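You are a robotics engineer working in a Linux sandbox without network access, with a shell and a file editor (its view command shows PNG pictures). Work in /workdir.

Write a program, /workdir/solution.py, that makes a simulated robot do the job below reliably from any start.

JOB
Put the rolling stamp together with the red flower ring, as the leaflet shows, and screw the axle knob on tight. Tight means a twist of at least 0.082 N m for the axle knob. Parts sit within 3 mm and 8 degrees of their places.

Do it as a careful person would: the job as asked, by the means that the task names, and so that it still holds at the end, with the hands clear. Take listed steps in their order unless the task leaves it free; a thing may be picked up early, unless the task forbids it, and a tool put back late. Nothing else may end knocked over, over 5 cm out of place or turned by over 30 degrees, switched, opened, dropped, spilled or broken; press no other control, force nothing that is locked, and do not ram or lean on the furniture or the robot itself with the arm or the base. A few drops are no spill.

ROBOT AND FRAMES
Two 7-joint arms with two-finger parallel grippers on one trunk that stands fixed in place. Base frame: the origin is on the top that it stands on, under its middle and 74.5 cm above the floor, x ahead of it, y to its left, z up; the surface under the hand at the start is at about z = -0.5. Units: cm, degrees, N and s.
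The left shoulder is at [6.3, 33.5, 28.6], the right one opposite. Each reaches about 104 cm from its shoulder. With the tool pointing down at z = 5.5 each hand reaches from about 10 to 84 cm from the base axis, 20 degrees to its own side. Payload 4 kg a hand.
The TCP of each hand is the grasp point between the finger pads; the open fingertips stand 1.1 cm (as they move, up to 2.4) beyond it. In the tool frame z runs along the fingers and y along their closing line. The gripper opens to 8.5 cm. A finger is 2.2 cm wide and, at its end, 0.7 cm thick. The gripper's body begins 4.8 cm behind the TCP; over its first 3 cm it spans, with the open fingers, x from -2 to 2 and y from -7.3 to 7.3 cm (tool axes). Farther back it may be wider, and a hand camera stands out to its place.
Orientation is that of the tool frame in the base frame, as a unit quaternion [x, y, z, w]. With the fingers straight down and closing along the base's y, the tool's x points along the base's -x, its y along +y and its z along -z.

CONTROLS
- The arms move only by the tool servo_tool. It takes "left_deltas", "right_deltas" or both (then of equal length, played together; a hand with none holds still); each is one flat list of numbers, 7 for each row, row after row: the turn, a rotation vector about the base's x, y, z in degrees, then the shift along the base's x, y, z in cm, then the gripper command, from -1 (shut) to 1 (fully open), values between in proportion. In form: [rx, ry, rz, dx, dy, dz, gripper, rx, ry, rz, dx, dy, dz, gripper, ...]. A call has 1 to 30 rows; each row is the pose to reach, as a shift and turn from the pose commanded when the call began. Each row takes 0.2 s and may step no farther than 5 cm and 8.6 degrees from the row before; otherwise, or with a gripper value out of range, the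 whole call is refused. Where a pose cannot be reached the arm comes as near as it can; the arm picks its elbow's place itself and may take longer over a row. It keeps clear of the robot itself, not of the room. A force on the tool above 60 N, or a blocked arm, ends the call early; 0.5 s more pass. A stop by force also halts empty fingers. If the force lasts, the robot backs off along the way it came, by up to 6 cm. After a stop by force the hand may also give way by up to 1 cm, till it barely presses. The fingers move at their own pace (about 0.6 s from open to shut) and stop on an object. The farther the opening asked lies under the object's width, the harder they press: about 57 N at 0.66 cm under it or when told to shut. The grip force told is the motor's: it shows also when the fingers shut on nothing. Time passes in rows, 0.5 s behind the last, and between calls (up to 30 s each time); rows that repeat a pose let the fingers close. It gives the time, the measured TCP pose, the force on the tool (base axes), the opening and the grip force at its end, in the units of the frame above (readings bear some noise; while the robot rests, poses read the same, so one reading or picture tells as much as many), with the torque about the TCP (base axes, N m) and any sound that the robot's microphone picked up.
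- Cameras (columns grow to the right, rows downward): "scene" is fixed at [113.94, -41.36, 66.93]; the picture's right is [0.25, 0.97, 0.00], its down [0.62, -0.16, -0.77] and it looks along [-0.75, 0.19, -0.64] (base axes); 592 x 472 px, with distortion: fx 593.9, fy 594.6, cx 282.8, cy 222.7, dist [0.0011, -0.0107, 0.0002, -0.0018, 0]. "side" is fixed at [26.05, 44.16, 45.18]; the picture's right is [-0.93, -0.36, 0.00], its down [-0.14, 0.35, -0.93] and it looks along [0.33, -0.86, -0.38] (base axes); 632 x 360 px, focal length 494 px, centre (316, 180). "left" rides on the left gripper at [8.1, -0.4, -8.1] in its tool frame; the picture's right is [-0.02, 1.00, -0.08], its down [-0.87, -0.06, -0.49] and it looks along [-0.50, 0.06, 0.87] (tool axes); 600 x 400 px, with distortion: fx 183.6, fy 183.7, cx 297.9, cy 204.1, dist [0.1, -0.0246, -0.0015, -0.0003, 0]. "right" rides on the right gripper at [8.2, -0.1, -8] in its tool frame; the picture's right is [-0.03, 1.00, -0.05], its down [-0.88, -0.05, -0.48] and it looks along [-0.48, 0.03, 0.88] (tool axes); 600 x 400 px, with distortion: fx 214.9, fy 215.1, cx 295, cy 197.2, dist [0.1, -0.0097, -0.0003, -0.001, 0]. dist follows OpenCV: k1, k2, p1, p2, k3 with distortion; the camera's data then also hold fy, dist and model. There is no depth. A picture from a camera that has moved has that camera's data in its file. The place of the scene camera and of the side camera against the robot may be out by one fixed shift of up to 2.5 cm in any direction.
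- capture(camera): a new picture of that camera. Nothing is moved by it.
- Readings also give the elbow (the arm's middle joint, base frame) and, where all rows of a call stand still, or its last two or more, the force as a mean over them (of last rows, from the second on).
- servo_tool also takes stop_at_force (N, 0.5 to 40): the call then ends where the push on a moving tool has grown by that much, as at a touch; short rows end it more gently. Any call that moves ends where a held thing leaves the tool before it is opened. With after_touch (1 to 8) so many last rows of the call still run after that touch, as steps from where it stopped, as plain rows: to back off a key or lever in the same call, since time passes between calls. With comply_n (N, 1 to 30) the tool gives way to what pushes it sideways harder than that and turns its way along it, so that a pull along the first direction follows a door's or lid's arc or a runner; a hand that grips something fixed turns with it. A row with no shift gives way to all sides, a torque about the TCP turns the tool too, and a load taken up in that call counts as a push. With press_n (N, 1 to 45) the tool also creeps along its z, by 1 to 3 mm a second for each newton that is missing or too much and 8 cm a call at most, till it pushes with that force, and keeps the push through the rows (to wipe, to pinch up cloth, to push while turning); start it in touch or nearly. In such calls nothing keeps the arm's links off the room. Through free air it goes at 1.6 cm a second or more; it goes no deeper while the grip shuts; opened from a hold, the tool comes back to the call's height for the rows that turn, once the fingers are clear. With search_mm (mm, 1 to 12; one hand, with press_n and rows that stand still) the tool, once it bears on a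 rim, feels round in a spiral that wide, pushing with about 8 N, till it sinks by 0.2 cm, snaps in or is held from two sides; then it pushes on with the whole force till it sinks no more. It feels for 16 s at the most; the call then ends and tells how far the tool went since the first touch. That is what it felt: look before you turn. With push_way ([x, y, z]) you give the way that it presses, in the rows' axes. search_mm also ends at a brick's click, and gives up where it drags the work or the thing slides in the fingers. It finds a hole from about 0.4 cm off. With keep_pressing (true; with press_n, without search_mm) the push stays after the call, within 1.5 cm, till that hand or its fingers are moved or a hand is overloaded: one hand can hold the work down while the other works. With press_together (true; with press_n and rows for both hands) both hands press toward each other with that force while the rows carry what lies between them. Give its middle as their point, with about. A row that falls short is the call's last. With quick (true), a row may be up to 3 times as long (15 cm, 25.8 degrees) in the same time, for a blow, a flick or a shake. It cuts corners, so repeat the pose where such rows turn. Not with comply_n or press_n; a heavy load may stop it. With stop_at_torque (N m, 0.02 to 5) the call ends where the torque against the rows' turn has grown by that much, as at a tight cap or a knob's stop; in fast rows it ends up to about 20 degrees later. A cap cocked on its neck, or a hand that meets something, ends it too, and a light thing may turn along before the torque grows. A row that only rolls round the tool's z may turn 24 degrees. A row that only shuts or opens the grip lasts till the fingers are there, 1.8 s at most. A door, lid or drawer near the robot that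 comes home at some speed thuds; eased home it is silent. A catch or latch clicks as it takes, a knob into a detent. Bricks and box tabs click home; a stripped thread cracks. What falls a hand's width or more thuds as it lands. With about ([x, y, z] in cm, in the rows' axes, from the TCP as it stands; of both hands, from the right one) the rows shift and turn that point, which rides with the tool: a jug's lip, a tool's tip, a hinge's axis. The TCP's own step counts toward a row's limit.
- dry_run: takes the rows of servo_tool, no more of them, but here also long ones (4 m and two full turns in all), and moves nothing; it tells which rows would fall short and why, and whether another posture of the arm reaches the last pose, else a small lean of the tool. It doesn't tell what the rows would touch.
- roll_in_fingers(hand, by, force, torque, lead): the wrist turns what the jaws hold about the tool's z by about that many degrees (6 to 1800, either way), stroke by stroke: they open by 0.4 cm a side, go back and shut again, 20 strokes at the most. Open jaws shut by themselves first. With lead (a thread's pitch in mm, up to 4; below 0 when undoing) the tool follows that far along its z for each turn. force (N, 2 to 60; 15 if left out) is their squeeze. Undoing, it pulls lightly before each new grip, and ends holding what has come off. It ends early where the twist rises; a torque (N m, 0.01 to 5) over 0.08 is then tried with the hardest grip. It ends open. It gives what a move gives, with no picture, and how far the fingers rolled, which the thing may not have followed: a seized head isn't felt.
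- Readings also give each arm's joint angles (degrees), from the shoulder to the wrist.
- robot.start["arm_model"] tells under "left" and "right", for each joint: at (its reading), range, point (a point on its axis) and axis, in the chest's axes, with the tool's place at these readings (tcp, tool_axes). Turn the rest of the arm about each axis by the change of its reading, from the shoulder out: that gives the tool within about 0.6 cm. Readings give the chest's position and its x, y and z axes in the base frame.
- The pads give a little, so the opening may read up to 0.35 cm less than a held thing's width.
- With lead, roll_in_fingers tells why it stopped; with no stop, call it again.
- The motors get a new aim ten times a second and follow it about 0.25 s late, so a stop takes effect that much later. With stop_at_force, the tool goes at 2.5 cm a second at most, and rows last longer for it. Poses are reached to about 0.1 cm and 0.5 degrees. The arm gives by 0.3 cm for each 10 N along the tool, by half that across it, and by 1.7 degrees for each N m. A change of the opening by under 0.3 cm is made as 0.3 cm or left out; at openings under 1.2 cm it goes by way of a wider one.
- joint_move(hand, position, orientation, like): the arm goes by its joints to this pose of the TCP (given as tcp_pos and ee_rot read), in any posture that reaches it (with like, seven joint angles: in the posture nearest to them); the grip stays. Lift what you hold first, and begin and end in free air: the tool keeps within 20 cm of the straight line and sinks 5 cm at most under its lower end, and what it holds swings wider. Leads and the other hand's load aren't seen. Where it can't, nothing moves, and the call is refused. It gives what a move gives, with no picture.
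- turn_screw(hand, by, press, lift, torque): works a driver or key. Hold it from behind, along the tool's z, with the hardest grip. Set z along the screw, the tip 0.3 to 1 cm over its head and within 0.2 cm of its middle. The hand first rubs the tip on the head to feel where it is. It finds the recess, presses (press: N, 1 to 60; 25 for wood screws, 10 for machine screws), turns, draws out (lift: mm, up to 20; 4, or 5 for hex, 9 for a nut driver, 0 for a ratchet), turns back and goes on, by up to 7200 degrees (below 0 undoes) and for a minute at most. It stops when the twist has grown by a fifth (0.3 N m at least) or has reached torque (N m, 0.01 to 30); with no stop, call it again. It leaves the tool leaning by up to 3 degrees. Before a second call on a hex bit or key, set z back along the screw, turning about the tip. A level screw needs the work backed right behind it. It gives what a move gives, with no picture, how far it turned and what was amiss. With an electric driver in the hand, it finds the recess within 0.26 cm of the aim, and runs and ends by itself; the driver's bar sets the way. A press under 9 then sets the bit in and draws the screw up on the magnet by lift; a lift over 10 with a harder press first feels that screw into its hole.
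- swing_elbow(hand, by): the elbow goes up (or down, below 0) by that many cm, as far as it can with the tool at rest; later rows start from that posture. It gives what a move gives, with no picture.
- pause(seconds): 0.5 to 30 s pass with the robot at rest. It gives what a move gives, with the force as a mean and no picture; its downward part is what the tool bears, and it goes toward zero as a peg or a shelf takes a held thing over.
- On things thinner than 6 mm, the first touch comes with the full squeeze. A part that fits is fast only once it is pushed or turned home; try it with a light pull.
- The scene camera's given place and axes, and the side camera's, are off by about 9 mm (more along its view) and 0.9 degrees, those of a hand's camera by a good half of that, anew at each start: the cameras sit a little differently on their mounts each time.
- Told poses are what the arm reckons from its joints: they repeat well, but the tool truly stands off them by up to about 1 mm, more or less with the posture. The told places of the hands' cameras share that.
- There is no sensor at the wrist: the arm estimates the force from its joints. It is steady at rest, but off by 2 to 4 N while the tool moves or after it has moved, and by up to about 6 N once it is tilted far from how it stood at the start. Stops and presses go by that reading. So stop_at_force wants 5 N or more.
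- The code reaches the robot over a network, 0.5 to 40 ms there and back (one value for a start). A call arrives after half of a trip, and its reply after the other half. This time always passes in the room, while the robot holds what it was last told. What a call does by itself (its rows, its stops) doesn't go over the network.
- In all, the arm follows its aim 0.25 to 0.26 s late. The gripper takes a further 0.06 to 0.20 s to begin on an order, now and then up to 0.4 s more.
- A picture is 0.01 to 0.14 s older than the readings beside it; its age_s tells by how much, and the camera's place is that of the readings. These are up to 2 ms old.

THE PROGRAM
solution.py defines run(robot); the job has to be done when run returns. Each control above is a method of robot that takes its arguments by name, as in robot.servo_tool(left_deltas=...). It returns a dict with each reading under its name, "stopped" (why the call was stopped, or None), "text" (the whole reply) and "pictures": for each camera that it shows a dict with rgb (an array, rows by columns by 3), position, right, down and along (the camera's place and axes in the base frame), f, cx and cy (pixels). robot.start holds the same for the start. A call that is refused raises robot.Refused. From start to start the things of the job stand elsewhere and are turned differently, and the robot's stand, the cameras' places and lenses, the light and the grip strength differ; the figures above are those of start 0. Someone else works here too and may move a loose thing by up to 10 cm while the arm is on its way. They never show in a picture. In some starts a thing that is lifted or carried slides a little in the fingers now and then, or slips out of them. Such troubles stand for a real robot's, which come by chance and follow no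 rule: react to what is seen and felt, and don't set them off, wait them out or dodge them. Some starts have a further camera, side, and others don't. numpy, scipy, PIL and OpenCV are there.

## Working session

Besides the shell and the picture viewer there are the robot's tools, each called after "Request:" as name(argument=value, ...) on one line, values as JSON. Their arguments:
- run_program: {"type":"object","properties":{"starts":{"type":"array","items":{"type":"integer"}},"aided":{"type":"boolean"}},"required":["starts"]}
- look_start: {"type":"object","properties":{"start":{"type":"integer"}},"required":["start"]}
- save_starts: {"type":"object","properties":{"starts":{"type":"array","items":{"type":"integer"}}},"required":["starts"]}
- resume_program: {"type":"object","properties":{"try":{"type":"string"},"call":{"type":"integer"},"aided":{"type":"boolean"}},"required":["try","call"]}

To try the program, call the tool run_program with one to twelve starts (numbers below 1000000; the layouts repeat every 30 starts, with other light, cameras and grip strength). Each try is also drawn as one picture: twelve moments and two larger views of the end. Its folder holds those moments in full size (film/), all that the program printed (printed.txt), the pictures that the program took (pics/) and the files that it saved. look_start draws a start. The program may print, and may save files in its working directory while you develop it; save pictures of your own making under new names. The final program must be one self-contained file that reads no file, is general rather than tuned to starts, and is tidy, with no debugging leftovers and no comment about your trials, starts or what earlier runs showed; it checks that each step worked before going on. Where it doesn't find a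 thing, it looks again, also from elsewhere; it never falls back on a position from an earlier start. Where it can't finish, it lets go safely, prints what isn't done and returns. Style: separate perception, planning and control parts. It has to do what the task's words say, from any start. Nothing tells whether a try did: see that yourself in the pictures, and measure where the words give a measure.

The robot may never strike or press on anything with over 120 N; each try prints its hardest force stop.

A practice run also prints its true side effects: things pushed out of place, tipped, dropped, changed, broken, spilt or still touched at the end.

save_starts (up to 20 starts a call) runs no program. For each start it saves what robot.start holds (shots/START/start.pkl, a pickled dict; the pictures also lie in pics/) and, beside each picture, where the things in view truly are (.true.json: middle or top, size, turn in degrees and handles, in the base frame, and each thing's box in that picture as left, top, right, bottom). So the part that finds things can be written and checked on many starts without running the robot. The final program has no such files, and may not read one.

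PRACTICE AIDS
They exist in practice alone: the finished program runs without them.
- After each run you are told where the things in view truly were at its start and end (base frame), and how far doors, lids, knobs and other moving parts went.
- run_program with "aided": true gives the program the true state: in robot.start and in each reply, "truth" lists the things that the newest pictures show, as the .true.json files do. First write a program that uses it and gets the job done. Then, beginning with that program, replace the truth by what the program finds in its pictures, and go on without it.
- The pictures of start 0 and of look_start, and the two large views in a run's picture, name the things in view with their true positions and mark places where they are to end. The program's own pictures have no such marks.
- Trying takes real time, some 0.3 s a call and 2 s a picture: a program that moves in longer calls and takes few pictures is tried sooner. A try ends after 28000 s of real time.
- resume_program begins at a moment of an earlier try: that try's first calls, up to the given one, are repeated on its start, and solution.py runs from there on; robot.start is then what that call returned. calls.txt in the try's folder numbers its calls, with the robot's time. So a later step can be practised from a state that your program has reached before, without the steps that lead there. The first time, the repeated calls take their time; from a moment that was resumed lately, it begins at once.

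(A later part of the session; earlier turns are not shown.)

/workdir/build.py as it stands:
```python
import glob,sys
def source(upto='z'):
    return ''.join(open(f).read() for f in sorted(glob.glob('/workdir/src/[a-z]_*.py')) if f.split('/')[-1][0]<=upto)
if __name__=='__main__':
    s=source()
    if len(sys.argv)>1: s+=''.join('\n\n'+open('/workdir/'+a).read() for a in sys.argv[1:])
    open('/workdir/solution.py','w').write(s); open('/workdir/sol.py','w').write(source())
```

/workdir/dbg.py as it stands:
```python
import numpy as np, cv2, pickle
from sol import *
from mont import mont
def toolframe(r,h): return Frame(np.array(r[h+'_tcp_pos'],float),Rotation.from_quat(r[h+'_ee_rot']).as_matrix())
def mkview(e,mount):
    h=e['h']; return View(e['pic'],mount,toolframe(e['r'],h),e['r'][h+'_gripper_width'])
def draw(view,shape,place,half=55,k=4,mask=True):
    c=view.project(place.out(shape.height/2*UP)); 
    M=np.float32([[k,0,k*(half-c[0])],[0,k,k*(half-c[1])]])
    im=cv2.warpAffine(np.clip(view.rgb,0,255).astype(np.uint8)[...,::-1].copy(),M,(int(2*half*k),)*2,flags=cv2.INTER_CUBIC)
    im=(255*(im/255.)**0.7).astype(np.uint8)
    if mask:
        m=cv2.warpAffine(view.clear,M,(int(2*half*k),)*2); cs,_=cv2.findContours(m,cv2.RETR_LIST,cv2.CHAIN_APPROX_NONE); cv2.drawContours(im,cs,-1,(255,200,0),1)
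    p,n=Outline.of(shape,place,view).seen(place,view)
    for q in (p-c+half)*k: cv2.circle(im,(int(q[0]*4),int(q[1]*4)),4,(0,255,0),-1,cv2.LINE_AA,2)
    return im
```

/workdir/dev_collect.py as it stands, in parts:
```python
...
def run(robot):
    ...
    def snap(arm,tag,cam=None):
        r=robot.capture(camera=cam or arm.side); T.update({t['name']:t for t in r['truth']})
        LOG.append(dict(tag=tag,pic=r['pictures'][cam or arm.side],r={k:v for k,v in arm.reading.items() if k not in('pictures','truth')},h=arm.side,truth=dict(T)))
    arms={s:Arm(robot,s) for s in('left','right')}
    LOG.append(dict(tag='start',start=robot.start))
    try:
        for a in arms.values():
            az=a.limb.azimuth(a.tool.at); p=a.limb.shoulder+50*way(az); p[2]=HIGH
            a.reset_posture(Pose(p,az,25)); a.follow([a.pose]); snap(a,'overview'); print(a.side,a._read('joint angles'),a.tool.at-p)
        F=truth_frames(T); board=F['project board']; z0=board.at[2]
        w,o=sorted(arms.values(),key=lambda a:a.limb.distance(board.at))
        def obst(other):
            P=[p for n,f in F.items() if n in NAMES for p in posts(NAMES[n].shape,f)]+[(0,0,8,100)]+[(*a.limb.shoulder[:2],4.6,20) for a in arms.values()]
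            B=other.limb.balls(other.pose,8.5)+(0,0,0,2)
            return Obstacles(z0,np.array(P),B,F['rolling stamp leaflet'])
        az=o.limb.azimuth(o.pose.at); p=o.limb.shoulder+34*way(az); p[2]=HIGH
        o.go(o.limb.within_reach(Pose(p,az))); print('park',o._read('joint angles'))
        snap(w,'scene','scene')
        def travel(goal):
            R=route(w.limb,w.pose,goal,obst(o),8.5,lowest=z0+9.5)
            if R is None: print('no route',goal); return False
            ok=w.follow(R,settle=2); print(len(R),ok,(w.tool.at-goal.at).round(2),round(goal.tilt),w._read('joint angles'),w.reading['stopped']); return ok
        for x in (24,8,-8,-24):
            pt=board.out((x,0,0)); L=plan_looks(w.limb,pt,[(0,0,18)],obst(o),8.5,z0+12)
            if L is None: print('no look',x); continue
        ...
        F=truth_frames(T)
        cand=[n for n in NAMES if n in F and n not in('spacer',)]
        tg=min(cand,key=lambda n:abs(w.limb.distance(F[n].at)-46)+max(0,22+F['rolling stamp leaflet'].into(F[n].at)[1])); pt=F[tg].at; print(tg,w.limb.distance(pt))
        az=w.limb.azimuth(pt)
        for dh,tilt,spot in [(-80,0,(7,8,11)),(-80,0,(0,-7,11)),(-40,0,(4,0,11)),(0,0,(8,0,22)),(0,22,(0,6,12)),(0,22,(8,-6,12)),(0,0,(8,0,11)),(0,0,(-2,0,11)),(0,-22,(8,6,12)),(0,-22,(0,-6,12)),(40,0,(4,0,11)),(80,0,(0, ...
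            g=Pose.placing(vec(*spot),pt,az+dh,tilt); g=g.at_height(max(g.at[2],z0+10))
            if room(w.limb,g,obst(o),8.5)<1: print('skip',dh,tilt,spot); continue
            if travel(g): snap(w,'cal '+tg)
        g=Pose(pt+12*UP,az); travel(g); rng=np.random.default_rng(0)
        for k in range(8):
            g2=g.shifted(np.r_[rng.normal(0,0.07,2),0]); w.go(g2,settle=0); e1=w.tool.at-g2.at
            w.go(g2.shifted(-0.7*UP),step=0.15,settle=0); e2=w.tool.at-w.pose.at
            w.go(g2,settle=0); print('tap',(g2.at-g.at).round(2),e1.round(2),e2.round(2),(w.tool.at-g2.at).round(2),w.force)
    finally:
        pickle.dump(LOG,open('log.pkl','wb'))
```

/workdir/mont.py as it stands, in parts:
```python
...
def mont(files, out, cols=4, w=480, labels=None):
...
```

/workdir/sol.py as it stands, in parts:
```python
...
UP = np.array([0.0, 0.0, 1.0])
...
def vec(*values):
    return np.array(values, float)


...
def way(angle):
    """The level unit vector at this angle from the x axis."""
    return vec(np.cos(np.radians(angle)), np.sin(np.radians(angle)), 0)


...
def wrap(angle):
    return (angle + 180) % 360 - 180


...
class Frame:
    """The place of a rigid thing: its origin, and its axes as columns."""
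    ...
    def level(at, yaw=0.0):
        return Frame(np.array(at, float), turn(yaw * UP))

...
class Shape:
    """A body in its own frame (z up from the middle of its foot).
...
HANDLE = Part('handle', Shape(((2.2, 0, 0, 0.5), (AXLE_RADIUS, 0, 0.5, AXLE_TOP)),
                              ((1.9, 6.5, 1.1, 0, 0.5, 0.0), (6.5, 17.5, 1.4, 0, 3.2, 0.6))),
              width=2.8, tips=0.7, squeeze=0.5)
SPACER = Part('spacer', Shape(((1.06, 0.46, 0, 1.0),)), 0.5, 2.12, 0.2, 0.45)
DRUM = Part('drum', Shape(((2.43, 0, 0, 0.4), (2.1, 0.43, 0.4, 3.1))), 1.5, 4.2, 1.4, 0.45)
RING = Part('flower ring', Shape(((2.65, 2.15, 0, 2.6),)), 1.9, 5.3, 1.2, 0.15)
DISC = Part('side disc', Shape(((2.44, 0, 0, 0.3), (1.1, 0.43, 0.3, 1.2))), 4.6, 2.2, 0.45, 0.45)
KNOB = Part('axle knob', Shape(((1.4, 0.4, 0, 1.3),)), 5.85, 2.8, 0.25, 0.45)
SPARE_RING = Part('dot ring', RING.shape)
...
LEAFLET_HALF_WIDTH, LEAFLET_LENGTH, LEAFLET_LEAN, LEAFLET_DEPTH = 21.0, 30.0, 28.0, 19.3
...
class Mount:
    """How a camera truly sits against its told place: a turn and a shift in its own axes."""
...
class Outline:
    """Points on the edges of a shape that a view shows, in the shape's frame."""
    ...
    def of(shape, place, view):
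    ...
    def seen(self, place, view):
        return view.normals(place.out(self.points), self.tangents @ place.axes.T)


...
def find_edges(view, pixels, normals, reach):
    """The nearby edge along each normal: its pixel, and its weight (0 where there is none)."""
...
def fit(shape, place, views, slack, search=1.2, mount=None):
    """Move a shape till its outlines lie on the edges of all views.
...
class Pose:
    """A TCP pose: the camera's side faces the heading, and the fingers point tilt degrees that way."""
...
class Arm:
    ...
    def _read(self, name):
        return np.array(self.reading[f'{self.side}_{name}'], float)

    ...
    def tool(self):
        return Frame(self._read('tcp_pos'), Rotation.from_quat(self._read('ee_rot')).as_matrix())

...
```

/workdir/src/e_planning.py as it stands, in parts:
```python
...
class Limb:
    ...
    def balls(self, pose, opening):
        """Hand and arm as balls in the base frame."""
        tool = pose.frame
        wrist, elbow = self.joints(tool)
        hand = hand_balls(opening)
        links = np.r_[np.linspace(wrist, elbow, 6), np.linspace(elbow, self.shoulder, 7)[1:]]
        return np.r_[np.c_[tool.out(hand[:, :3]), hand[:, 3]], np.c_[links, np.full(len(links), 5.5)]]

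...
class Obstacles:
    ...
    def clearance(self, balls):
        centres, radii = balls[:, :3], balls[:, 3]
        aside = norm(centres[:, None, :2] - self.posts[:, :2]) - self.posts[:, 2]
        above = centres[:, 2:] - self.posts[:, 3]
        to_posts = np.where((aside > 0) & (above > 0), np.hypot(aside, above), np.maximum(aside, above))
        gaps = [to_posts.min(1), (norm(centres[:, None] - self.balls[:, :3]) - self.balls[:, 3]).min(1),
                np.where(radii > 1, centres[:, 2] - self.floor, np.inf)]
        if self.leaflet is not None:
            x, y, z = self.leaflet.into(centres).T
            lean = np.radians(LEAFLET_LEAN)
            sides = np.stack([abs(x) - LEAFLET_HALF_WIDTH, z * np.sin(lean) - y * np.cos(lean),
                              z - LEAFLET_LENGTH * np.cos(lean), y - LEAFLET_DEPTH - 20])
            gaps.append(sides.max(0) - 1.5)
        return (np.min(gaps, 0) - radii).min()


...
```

Request:
run_program(starts=[0,3,21], aided=true)

```text
start 0: the program ran to its end; ended at 83 s after 67 calls; force stops 0; side effects: none; picture: runs/013_start0/film.png
truly, at the start (base frame, cm): roller handle middle [52.4, -22.5, 3.5], turned 109.0 degrees; spacer middle [66.9, -46.3, 0.7], turned 84.0 degrees; roller drum middle [34.6, -14.4, 1.7], turned -53.0 degrees; flower ring middle [42.9, -33.2, 1.5], turned -170.0 degrees; side disc middle [25.9, -19.9, 0.8], turned 165.0 degrees; axle knob middle [67.2, -32.6, 0.8], turned -97.0 degrees; rolling stamp leaflet middle [33.9, -54.2, 12.7], turned 137.0 degrees; dot ring middle [57.4, -48.9, 1.5], turned 130.0 degrees; project board middle [51.9, -31.4, -0.2], turned 130.0 degrees
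truly, at the end (base frame, cm): roller handle middle [52.4, -22.5, 3.5], turned 109.0 degrees; spacer middle [66.9, -46.3, 0.7], turned 84.0 degrees; roller drum middle [34.6, -14.4, 1.7], turned -53.0 degrees; flower ring middle [42.9, -33.2, 1.5], turned -170.0 degrees; side disc middle [25.9, -19.9, 0.8], turned 165.0 degrees; axle knob middle [67.2, -32.6, 0.8], turned -97.0 degrees; project board middle [51.9, -31.4, -0.2], turned 130.0 degrees; dot ring middle [57.4, -48.9, 1.5], turned 130.0 degrees; rolling stamp leaflet middle [33.9, -54.2, 12.7], turned 137.0 degrees
left [41.6  8.9  5.9 96.  -1.6 50.3  1.9] [ 0.01581594 -0.00238166  0.01      ]
right [-16.5   8.8   7.3  96.2  -2.   50.1   1.8] [-0.02872346 -0.01729227 -0.04      ]
park [41.2  4.1  4.8 96.1 -0.1 79.8  0.4]
13 True [-0.06 -0.04 -0.03] 0 [ 17.1  17.8 -20.1 112.1   7.8  51.1  -7.9] None
5 True [-0.04 -0.06 -0.01] 0 [  2.8  22.8 -10.5 103.2   5.   54.4  -4.8] None
5 True [-0.02  0.01 -0.03] 0 [-7.6 33.9 -4.1 83.6  2.7 62.7 -1.9] None
5 True [-0.02 -0.02 -0.05] 0 [-15.5  50.9  -0.3  50.1   0.4  78.9  -0.1] None
roller handle 49.00892736340894
9 True [-0.05 -0.01  0.01] 0 [ 19.7  44.7  14.1  77.6 -11.7  59.2 -79.8] None
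6 True [-0.06  0.    0.04] 0 [ 12.1  29.7  14.4 108.1 -10.5  43.6 -68. ] None
6 True [-0.01 -0.06  0.03] 0 [  8.5  33.4   2.4  99.8  -1.8  47.1 -41.4] None
6 True [-0.05  0.   -0.01] 0 [ -2.1  19.   -7.7 100.3   2.9  60.8  -2.8] None
5 True [-0.03 -0.    0.  ] 22 [ 17.2  24.1   3.9 124.8  14.3   9.8 -23.9] None
5 True [-0.04  0.01  0.01] 22 [-19.5  20.8 -12.6 137.7  20.4   0.4  -8.2] None
4 True [-0.03  0.01 -0.01] 0 [ -4.6  29.2 -11.7 109.5   8.8  42.2  -8.4] None
4 True [-0.06 -0.03 -0.03] 0 [ -2.8  39.2 -10.7  89.3   8.8  52.3  -7.1] None
4 True [-0.05  0.03  0.02] -22 [  4.   46.7 -11.4  71.8   4.9  84.  -10.8] None
5 True [-0.04 -0.05  0.01] -22 [-4.7 58.6 -8.3 51.5  8.2 92.2  1.4] None
7 True [-0.01  0.04  0.05] 0 [-13.1  35.4 -20.8  99.3  16.2  48.4  28.6] None
6 True [-0.02  0.01 -0.02] 0 [-16.3  33.7 -31.7 106.9  24.3  46.   55.4] None
6 True [-0.05 -0.02 -0.04] 0 [-21.   48.7 -31.3  76.3  26.3  62.1  69.7] None
11 True [-0.03 -0.02 -0.02] 0 [ -3.4  36.2 -11.   93.1   8.3  51.4  -6.8] None
tap [ 0.01 -0.01  0.  ] [-0.04 -0.02 -0.03] [ 0.02  0.   -0.05] [-0.03 -0.01 -0.03] [-0.2  0.3 -1.2]
tap [0.04 0.01 0.  ] [-0.07 -0.02 -0.05] [-0.03  0.01 -0.01] [ 0.01 -0.06  0.  ] [ 0.   2.3 -0.4]
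tap [-0.04  0.03  0.  ] [ 0.01 -0.03 -0.02] [ 0.03 -0.05 -0.02] [-0.05 -0.04 -0.03] [ 0.   0.7 -0.5]
tap [0.09 0.07 0.  ] [-0.05 -0.   -0.04] [ 0.01 -0.01 -0.04] [-0.01 -0.02 -0.01] [1.  1.6 0.2]
tap [-0.05 -0.09  0.  ] [-0.04 -0.05 -0.04] [ 0.04 -0.04  0.01] [-0.01 -0.05  0.01] [-0.1  1.1 -0.4]
tap [-0.04  0.    0.  ] [ 0.02 -0.03  0.02] [ 0.01 -0.02  0.02] [-0.02 -0.04 -0.01] [ 0.   2.3 -0.1]
tap [-0.16 -0.02  0.  ] [-0.01  0.01  0.  ] [0.02 0.01 0.  ] [-0.06 -0.   -0.03] [-0.4  1.3 -1. ]
tap [-0.09 -0.05  0.  ] [-0.01 -0.01 -0.02] [ 0.03  0.02 -0.01] [-0.04 -0.01 -0.07] [ 0.1  1.  -1.4]

start 3: the program ran to its end; ended at 79 s after 65 calls; force stops 0; side effects: none; picture: runs/013_start3/film.png
truly, at the start (base frame, cm): roller handle middle [40.8, 49.2, 3.2], turned -108.0 degrees; spacer middle [52.5, 39.4, 0.4], turned 163.0 degrees; roller drum middle [53.2, 59.1, 1.4], turned 58.0 degrees; flower ring middle [16.4, 38.3, 1.2], turned -14.0 degrees; side disc middle [28.0, 31.7, 0.5], turned 61.0 degrees; axle knob middle [19.2, 45.8, 0.5], turned 59.0 degrees; project board middle [42.4, 47.7, -0.5], turned -151.0 degrees; dot ring middle [60.7, 49.7, 1.2], turned -151.0 degrees; rolling stamp leaflet middle [63.0, 23.2, 12.4], turned -147.0 degrees
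truly, at the end (base frame, cm): roller handle middle [40.8, 49.2, 3.2], turned -108.0 degrees; spacer middle [52.5, 39.4, 0.4], turned 163.0 degrees; roller drum middle [53.2, 59.1, 1.4], turned 58.0 degrees; flower ring middle [16.4, 38.3, 1.2], turned -14.0 degrees; side disc middle [28.0, 31.7, 0.5], turned 61.0 degrees; axle knob middle [19.2, 45.8, 0.5], turned 59.0 degrees; project board middle [42.4, 47.7, -0.5], turned -151.0 degrees; dot ring middle [60.7, 49.7, 1.2], turned -151.0 degrees; rolling stamp leaflet middle [63.0, 23.2, 12.4], turned -147.0 degrees
left [-37.8   8.8   2.8  96.3  -1.   49.9   0.8] [-0.04047324 -0.02568206  0.        ]
right [52.3  8.9  3.1 95.9 -0.7 50.4  0.8] [-0.04309081 -0.0088416   0.02      ]
park [51.4  4.   2.  96.3 -0.2 79.5  0.4]
11 True [ 0.03 -0.04 -0.01] -10 [-22.5   3.4 -11.4 132.4   0.6  54.2  -0.6] None
5 True [-0.03  0.03  0.01] 0 [-25.9  11.2  -6.2 120.9   1.6  48.1  -1.7] None
5 True [-0.02  0.03  0.  ] 0 [-25.7  29.3  -3.5  92.3   1.9  58.6  -1.3] None
5 True [-0.05 -0.03 -0.03] 0 [-25.3  50.2  -1.4  52.1   1.2  77.6  -0.6] None
roller handle 43.96598408103761
11 True [-0.02 -0.01 -0.01] 0 [-54.3  41.1 -20.8  88.7  17.   53.1  75.8] None
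6 True [-0.05  0.06  0.04] 0 [-47.1  27.  -21.9 116.6  15.6  39.   62.8] None
6 True [ 0.02 -0.01 -0.05] 0 [-43.6  29.5 -10.4 109.6   7.4  41.6  37. ] None
6 True [-0.01 -0.03 -0.02] 0 [-34.2  12.9  -2.4 109.3   0.9  57.8  -0.8] None
5 True [-0.04 -0.01 -0.03] 22 [-52.8  21.1 -10.2 133.2  -8.5   4.7  20. ] None
skip 0 22 (8, -6, 12)
4 True [ 0.01  0.05 -0.06] 0 [-29.6  24.    3.7 119.3  -2.3  36.7   2.5] None
4 True [-0.08 -0.   -0.01] 0 [-29.7  33.4   4.  100.6  -2.9  46.    2.7] None
4 True [-0.01  0.03  0.03] -22 [-35.7  40.1   5.7  84.9  -0.7  76.8   8.7] None
5 True [-0.02 -0.04 -0.01] -22 [-24.8  51.1   3.9  67.9  -4.8  83.   -2.9] None
7 True [ 0.   -0.03  0.04] 0 [-17.6  29.   15.6 110.4 -11.1  42.  -32.9] None
6 True [0.01 0.01 0.04] 0 [-14.4  26.3  26.9 117.9 -18.5  39.7 -58.7] None
6 True [-0.01 -0.05 -0.04] 0 [ -7.3  40.7  26.1  89.8 -20.7  54.4 -72. ] None
11 True [-0.01 -0.03 -0.06] 0 [-28.6  30.5   5.3 104.1  -3.6  45.4   3.5] None
tap [ 0.01 -0.01  0.  ] [-0.02 -0.02 -0.06] [-0.    0.02 -0.05] [-0.06 -0.03 -0.03] [-0.3 -0.2  0.8]
tap [0.04 0.01 0.  ] [-0.07 -0.02  0.01] [ 0.01  0.03 -0.  ] [-0.06 -0.01 -0.03] [0.5 0.1 0.2]
tap [-0.04  0.03  0.  ] [-0.04  0.02 -0.02] [ 0.   -0.05 -0.  ] [-0.01 -0.01  0.  ] [0.9 0.5 0.1]
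tap [0.09 0.07 0.  ] [-0.03 -0.03  0.  ] [ 0.   -0.    0.01] [-0.03 -0.02 -0.01] [ 0.3 -1.3  0.9]
tap [-0.05 -0.09  0.  ] [-0.   -0.04  0.02] [ 0.02 -0.01 -0.05] [-0.02 -0.02 -0.04] [0.4 0.7 0.4]
tap [-0.04  0.    0.  ] [-0.    0.01 -0.02] [-0.01  0.   -0.05] [0.01 0.   0.02] [ 1.5 -0.6 -0.4]
tap [-0.16 -0.02  0.  ] [ 0.02  0.07 -0.03] [-0.    0.05  0.01] [-0.03  0.01  0.01] [ 0.  -0.2 -0.4]
tap [-0.09 -0.05  0.  ] [0.01 0.01 0.  ] [ 0.04  0.05 -0.01] [-0.02  0.01  0.  ] [0.7 0.2 0.9]

start 21: the program ran to its end; ended at 35 s after 33 calls; force stops 0; side effects: none; picture: runs/013_start21/film.png
truly, at the start (base frame, cm): roller handle middle [63.4, -19.8, 3.3], turned -165.0 degrees; spacer middle [49.7, -10.6, 0.4], turned 68.0 degrees; roller drum middle [39.1, -19.6, 1.5], turned 25.0 degrees; flower ring middle [51.3, -28.4, 1.2], turned -4.0 degrees; side disc middle [28.5, -14.2, 0.5], turned 67.0 degrees; axle knob middle [38.0, -29.4, 0.6], turned 139.0 degrees; rolling stamp leaflet middle [29.1, -48.1, 12.5], turned 136.0 degrees; project board middle [53.3, -26.2, -0.4], turned 139.0 degrees
truly, at the end (base frame, cm): roller handle middle [63.4, -19.8, 3.3], turned -165.0 degrees; spacer middle [49.7, -10.6, 0.4], turned 68.0 degrees; roller drum middle [39.1, -19.6, 1.5], turned 25.0 degrees; flower ring middle [51.3, -28.4, 1.2], turned -4.0 degrees; side disc middle [28.5, -14.2, 0.5], turned 67.0 degrees; axle knob middle [38.0, -29.4, 0.6], turned 139.0 degrees; project board middle [53.3, -26.2, -0.4], turned 139.0 degrees; dot ring middle [61.5, -42.7, 1.2], turned 139.0 degrees; rolling stamp leaflet middle [29.1, -48.1, 12.5], turned 136.0 degrees
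left [ 1.7  9.   1.3 95.9 -0.4 50.3  0.7] [ 0.0047775  -0.04882181 -0.03      ]
right [ 1.1  8.9  0.8 96.1 -0.5 49.9  0.7] [ 0.00306906  0.00601739 -0.01      ]
park [ 1.4  4.   1.2 96.2 -0.3 79.7  0.6]
no look 24
no look 8
no look -8
no look -24
flower ring 45.5209896641099
skip -80 0 (7, 8, 11)
skip -80 0 (0, -7, 11)
skip -40 0 (4, 0, 11)
skip 0 0 (8, 0, 22)
skip 0 22 (0, 6, 12)
skip 0 22 (8, -6, 12)
skip 0 0 (8, 0, 11)
skip 0 0 (-2, 0, 11)
skip 0 -22 (8, 6, 12)
skip 0 -22 (0, -6, 12)
skip 40 0 (4, 0, 11)
skip 80 0 (0, 7, 11)
skip 80 0 (7, -8, 11)
7 True [-0.06  0.01  0.  ] 0 [  5.1  32.2  -0.8 100.6   0.5  47.2  -0.4] None
tap [ 0.01 -0.01  0.  ] [-0.06  0.02  0.01] [-0.02  0.02 -0.  ] [-0.03  0.02  0.03] [ 2.1 -0.9 -1.5]
tap [0.04 0.01 0.  ] [-0.06  0.   -0.01] [0.04 0.02 0.03] [-0.01 -0.02 -0.01] [ 0.9 -0.2 -1.1]
tap [-0.04  0.03  0.  ] [ 0.09 -0.04 -0.02] [-0.02 -0.02 -0.05] [0.03 0.02 0.02] [ 2.4  1.2 -2.4]
tap [0.09 0.07 0.  ] [-0.03 -0.01  0.  ] [ 0.05  0.   -0.01] [-0.02  0.02  0.03] [ 0.1 -0.2 -2. ]
tap [-0.05 -0.09  0.  ] [-0.01 -0.04  0.05] [-0.03 -0.05 -0.01] [-0.03 -0.03  0.02] [ 0.6 -0.4 -1.9]
tap [-0.04  0.    0.  ] [0.03 0.02 0.04] [ 0.04 -0.    0.01] [-0.01 -0.   -0.01] [ 2.8 -1.3 -2.1]
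tap [-0.16 -0.02  0.  ] [ 0.02 -0.03 -0.01] [ 0.03 -0.02  0.01] [ 0.02 -0.02  0.01] [ 0.3 -0.9 -2.4]
tap [-0.09 -0.05  0.  ] [-0.04  0.01  0.  ] [0.02 0.   0.02] [-0.02  0.    0.02] [ 0.7 -1.1 -1.1]
```

```bash
cd /workdir && python - <<'E'
s=open('src/e_planning.py').read()
s=s.replace("y - LEAFLET_DEPTH - 20])","y + 0.19 * z - LEAFLET_DEPTH])").replace("np.linspace(elbow, self.shoulder, 7)[1:]]","np.linspace(elbow, self.shoulder, 7)[1:-1]]")
open('src/e_planning.py','w').write(s)
E
python build.py dev_collect.py; cat >> dbg.py <<'E'
NAMES={'roller handle':HANDLE,'spacer':SPACER,'roller drum':DRUM,'flower ring':RING,'side disc':DISC,'axle knob':KNOB,'dot ring':SPARE_RING}
def truth_frames(T):
    out={}
    for n,t in T.items():
        at=vec(*t['centre'][:2],t['foot_top_z'][0])
        if n=='roller handle': at=at-7.65*way(t['yaw'])
        if n=='project board': at[2]=t['foot_top_z'][1]
        if 'leaflet' in n: at=at-9.65*way(t['yaw']+90)
        out[n]=Frame.level(at,t['yaw'])
    return out
def resid(shape,pl,v):
    o=Outline.of(shape,pl,v); p,n=o.seen(pl,v); f,w=find_edges(v,p,n,2.0); r=((f-p)*n).sum(1)
    return least_squares(lambda q:w*(n@q[:2]+q[2]-r),[0,0,0],loss='cauchy',f_scale=0.3).x
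E
cat > /tmp/t3.py <<'E'
import sys,time; sys.path.insert(0,'/workdir')
from dbg import *
ims=[]
for d in sys.argv[1:]:
    L=pickle.load(open(f'/workdir/runs/{d}/log.pkl','rb'))
    E=[e for e in L if e['tag'].startswith('cal')]; n=E[0]['tag'][4:]; p=NAMES[n]
    F=truth_frames(E[0]['truth'])[n]
    for shape in ([p.shape,Shape(p.shape.tubes)] if p is HANDLE else [p.shape]):
        m=Mount(); V=[mkview(e,m) for e in E]
        t0=time.time(); pl,s=fit(shape,F,V,[1,1,1,.01,.01,5],mount=m)
        print(d,n,(pl.at-F.at).round(3),round(wrap(pl.yaw-F.yaw),2),round(s,2),m.error.round(3),round(time.time()-t0,1))
        print(' '.join(str(resid(shape,pl,v).round(2)) for v in V))
    ims+=[draw(v,p.shape,pl,*((110,2) if p is HANDLE else (55,4))) for v in V[:12]]
mont(ims,'/workdir/v/a.png',6,320)
E
python /tmp/t3.py 013_start0 013_start3
```

```text
013_start0 roller handle [ 0.047  0.09  -0.074] 0.32 0.59 [ 0.33   0.04   0.178  0.016 -0.063  0.131] 0.8
[ 0.2  -0.06  0.1 ] [-0.02  0.03 -0.03] [ 0.28  0.04 -0.09] [ 0.28 -0.19 -0.23] [-0.49 -0.01 -0.12] [-0.6   0.17  0.12] [-0.24  0.32 -0.23] [-0.11 -0.16  0.13] [0.12 0.12 0.26] [-0.32  0.03  0.17] [-0.    0.02  0.04] [-0.2  -0.    0.06] [0.47 0.02 0.23]
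013_start0 roller handle [ 0.047  0.09  -0.112] -0.33 0.66 [ 0.294 -0.06   0.159  0.053 -0.085  0.143] 0.4
[ 0.17 -0.04  0.1 ] [-0.04 -0.13  0.12] [ 0.36 -0.   -0.09] [ 0.15 -0.17 -0.25] [-0.32 -0.02 -0.01] [-0.64 -0.02  0.13] [-0.16  0.24 -0.29] [-0.05 -0.2   0.09] [0.24 0.19 0.21] [-0.35  0.17  0.15] [ 0.11 -0.06 -0.01] [-0.17  0.08  0.11] [ 0.34 -0.04  0.15]
013_start3 roller handle [ 0.014  0.044 -0.074] -0.11 0.61 [ 0.043  0.038 -0.012 -0.063 -0.359 -1.019] 0.9
[0.16 0.02 0.09] [ 0.15 -0.07 -0.01] [-0.14  0.04 -0.01] [-0.17 -0.08 -0.11] [-0.26 -0.08 -0.01] [-0.04  0.03 -0.03] [-0.1  -0.01  0.06] [-0.07  0.05  0.16] [-0.07  0.37  0.1 ] [ 0.13 -0.11 -0.05] [-0.13  0.12  0.21] [-0.2   0.06  0.03]
013_start3 roller handle [ 0.013  0.041 -0.07 ] -0.17 0.67 [ 1.000e-02  6.800e-02  1.000e-03 -7.200e-02 -3.590e-01 -1.044e+00] 0.7
[0.23 0.05 0.09] [-0.06 -0.04  0.1 ] [-0.19 -0.04  0.06] [-0.16  0.01 -0.16] [-0.23  0.08 -0.08] [-0.04  0.02 -0.07] [-0.09 -0.13  0.17] [0.05 0.02 0.14] [-0.14  0.21  0.19] [ 0.2  -0.1  -0.04] [-0.04  0.1   0.14] [-0.13  0.07  0.05]
```

View /workdir/v/a.png

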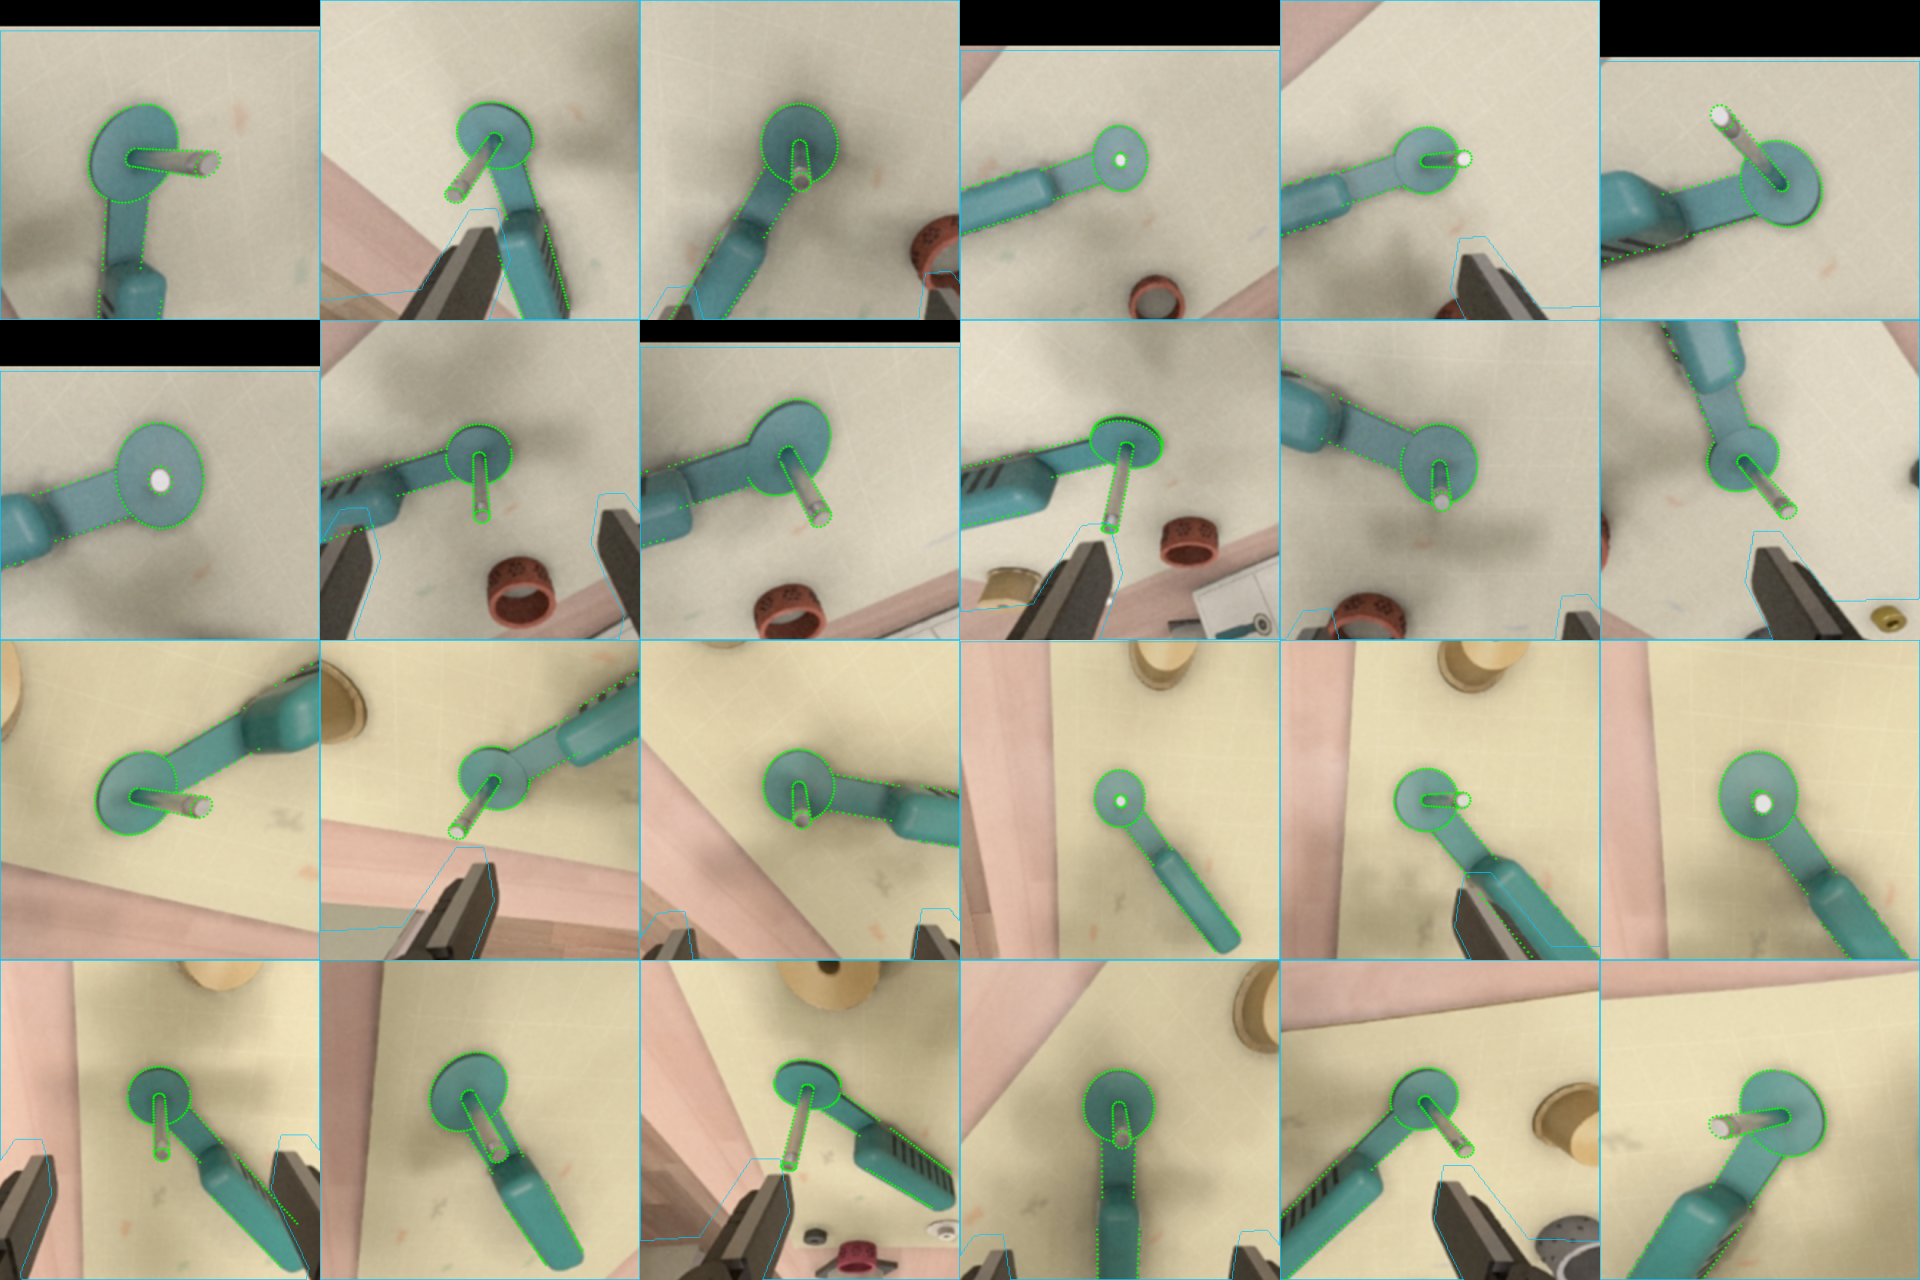

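```bash
cd /workdir && python - <<'E'
s=open('dev_collect.py').read()
i=s.index("        g=Pose(pt+12*UP,az)"); j=s.index("    finally:")
s=s[:i]+s[j:]
s=s.replace("; print(len(R),ok,","\n            if not ok: print(len(R),ok,").replace("w.reading['stopped']); return ok","w.reading['stopped'])\n            return ok")
s=s.replace("; print(a.side,a._read('joint angles'),a.tool.at-p)","").replace("; print('park',o._read('joint angles'))","")
open('dev_collect.py','w').write(s)
E
python build.py dev_collect.py
```

```text
(no output)
```

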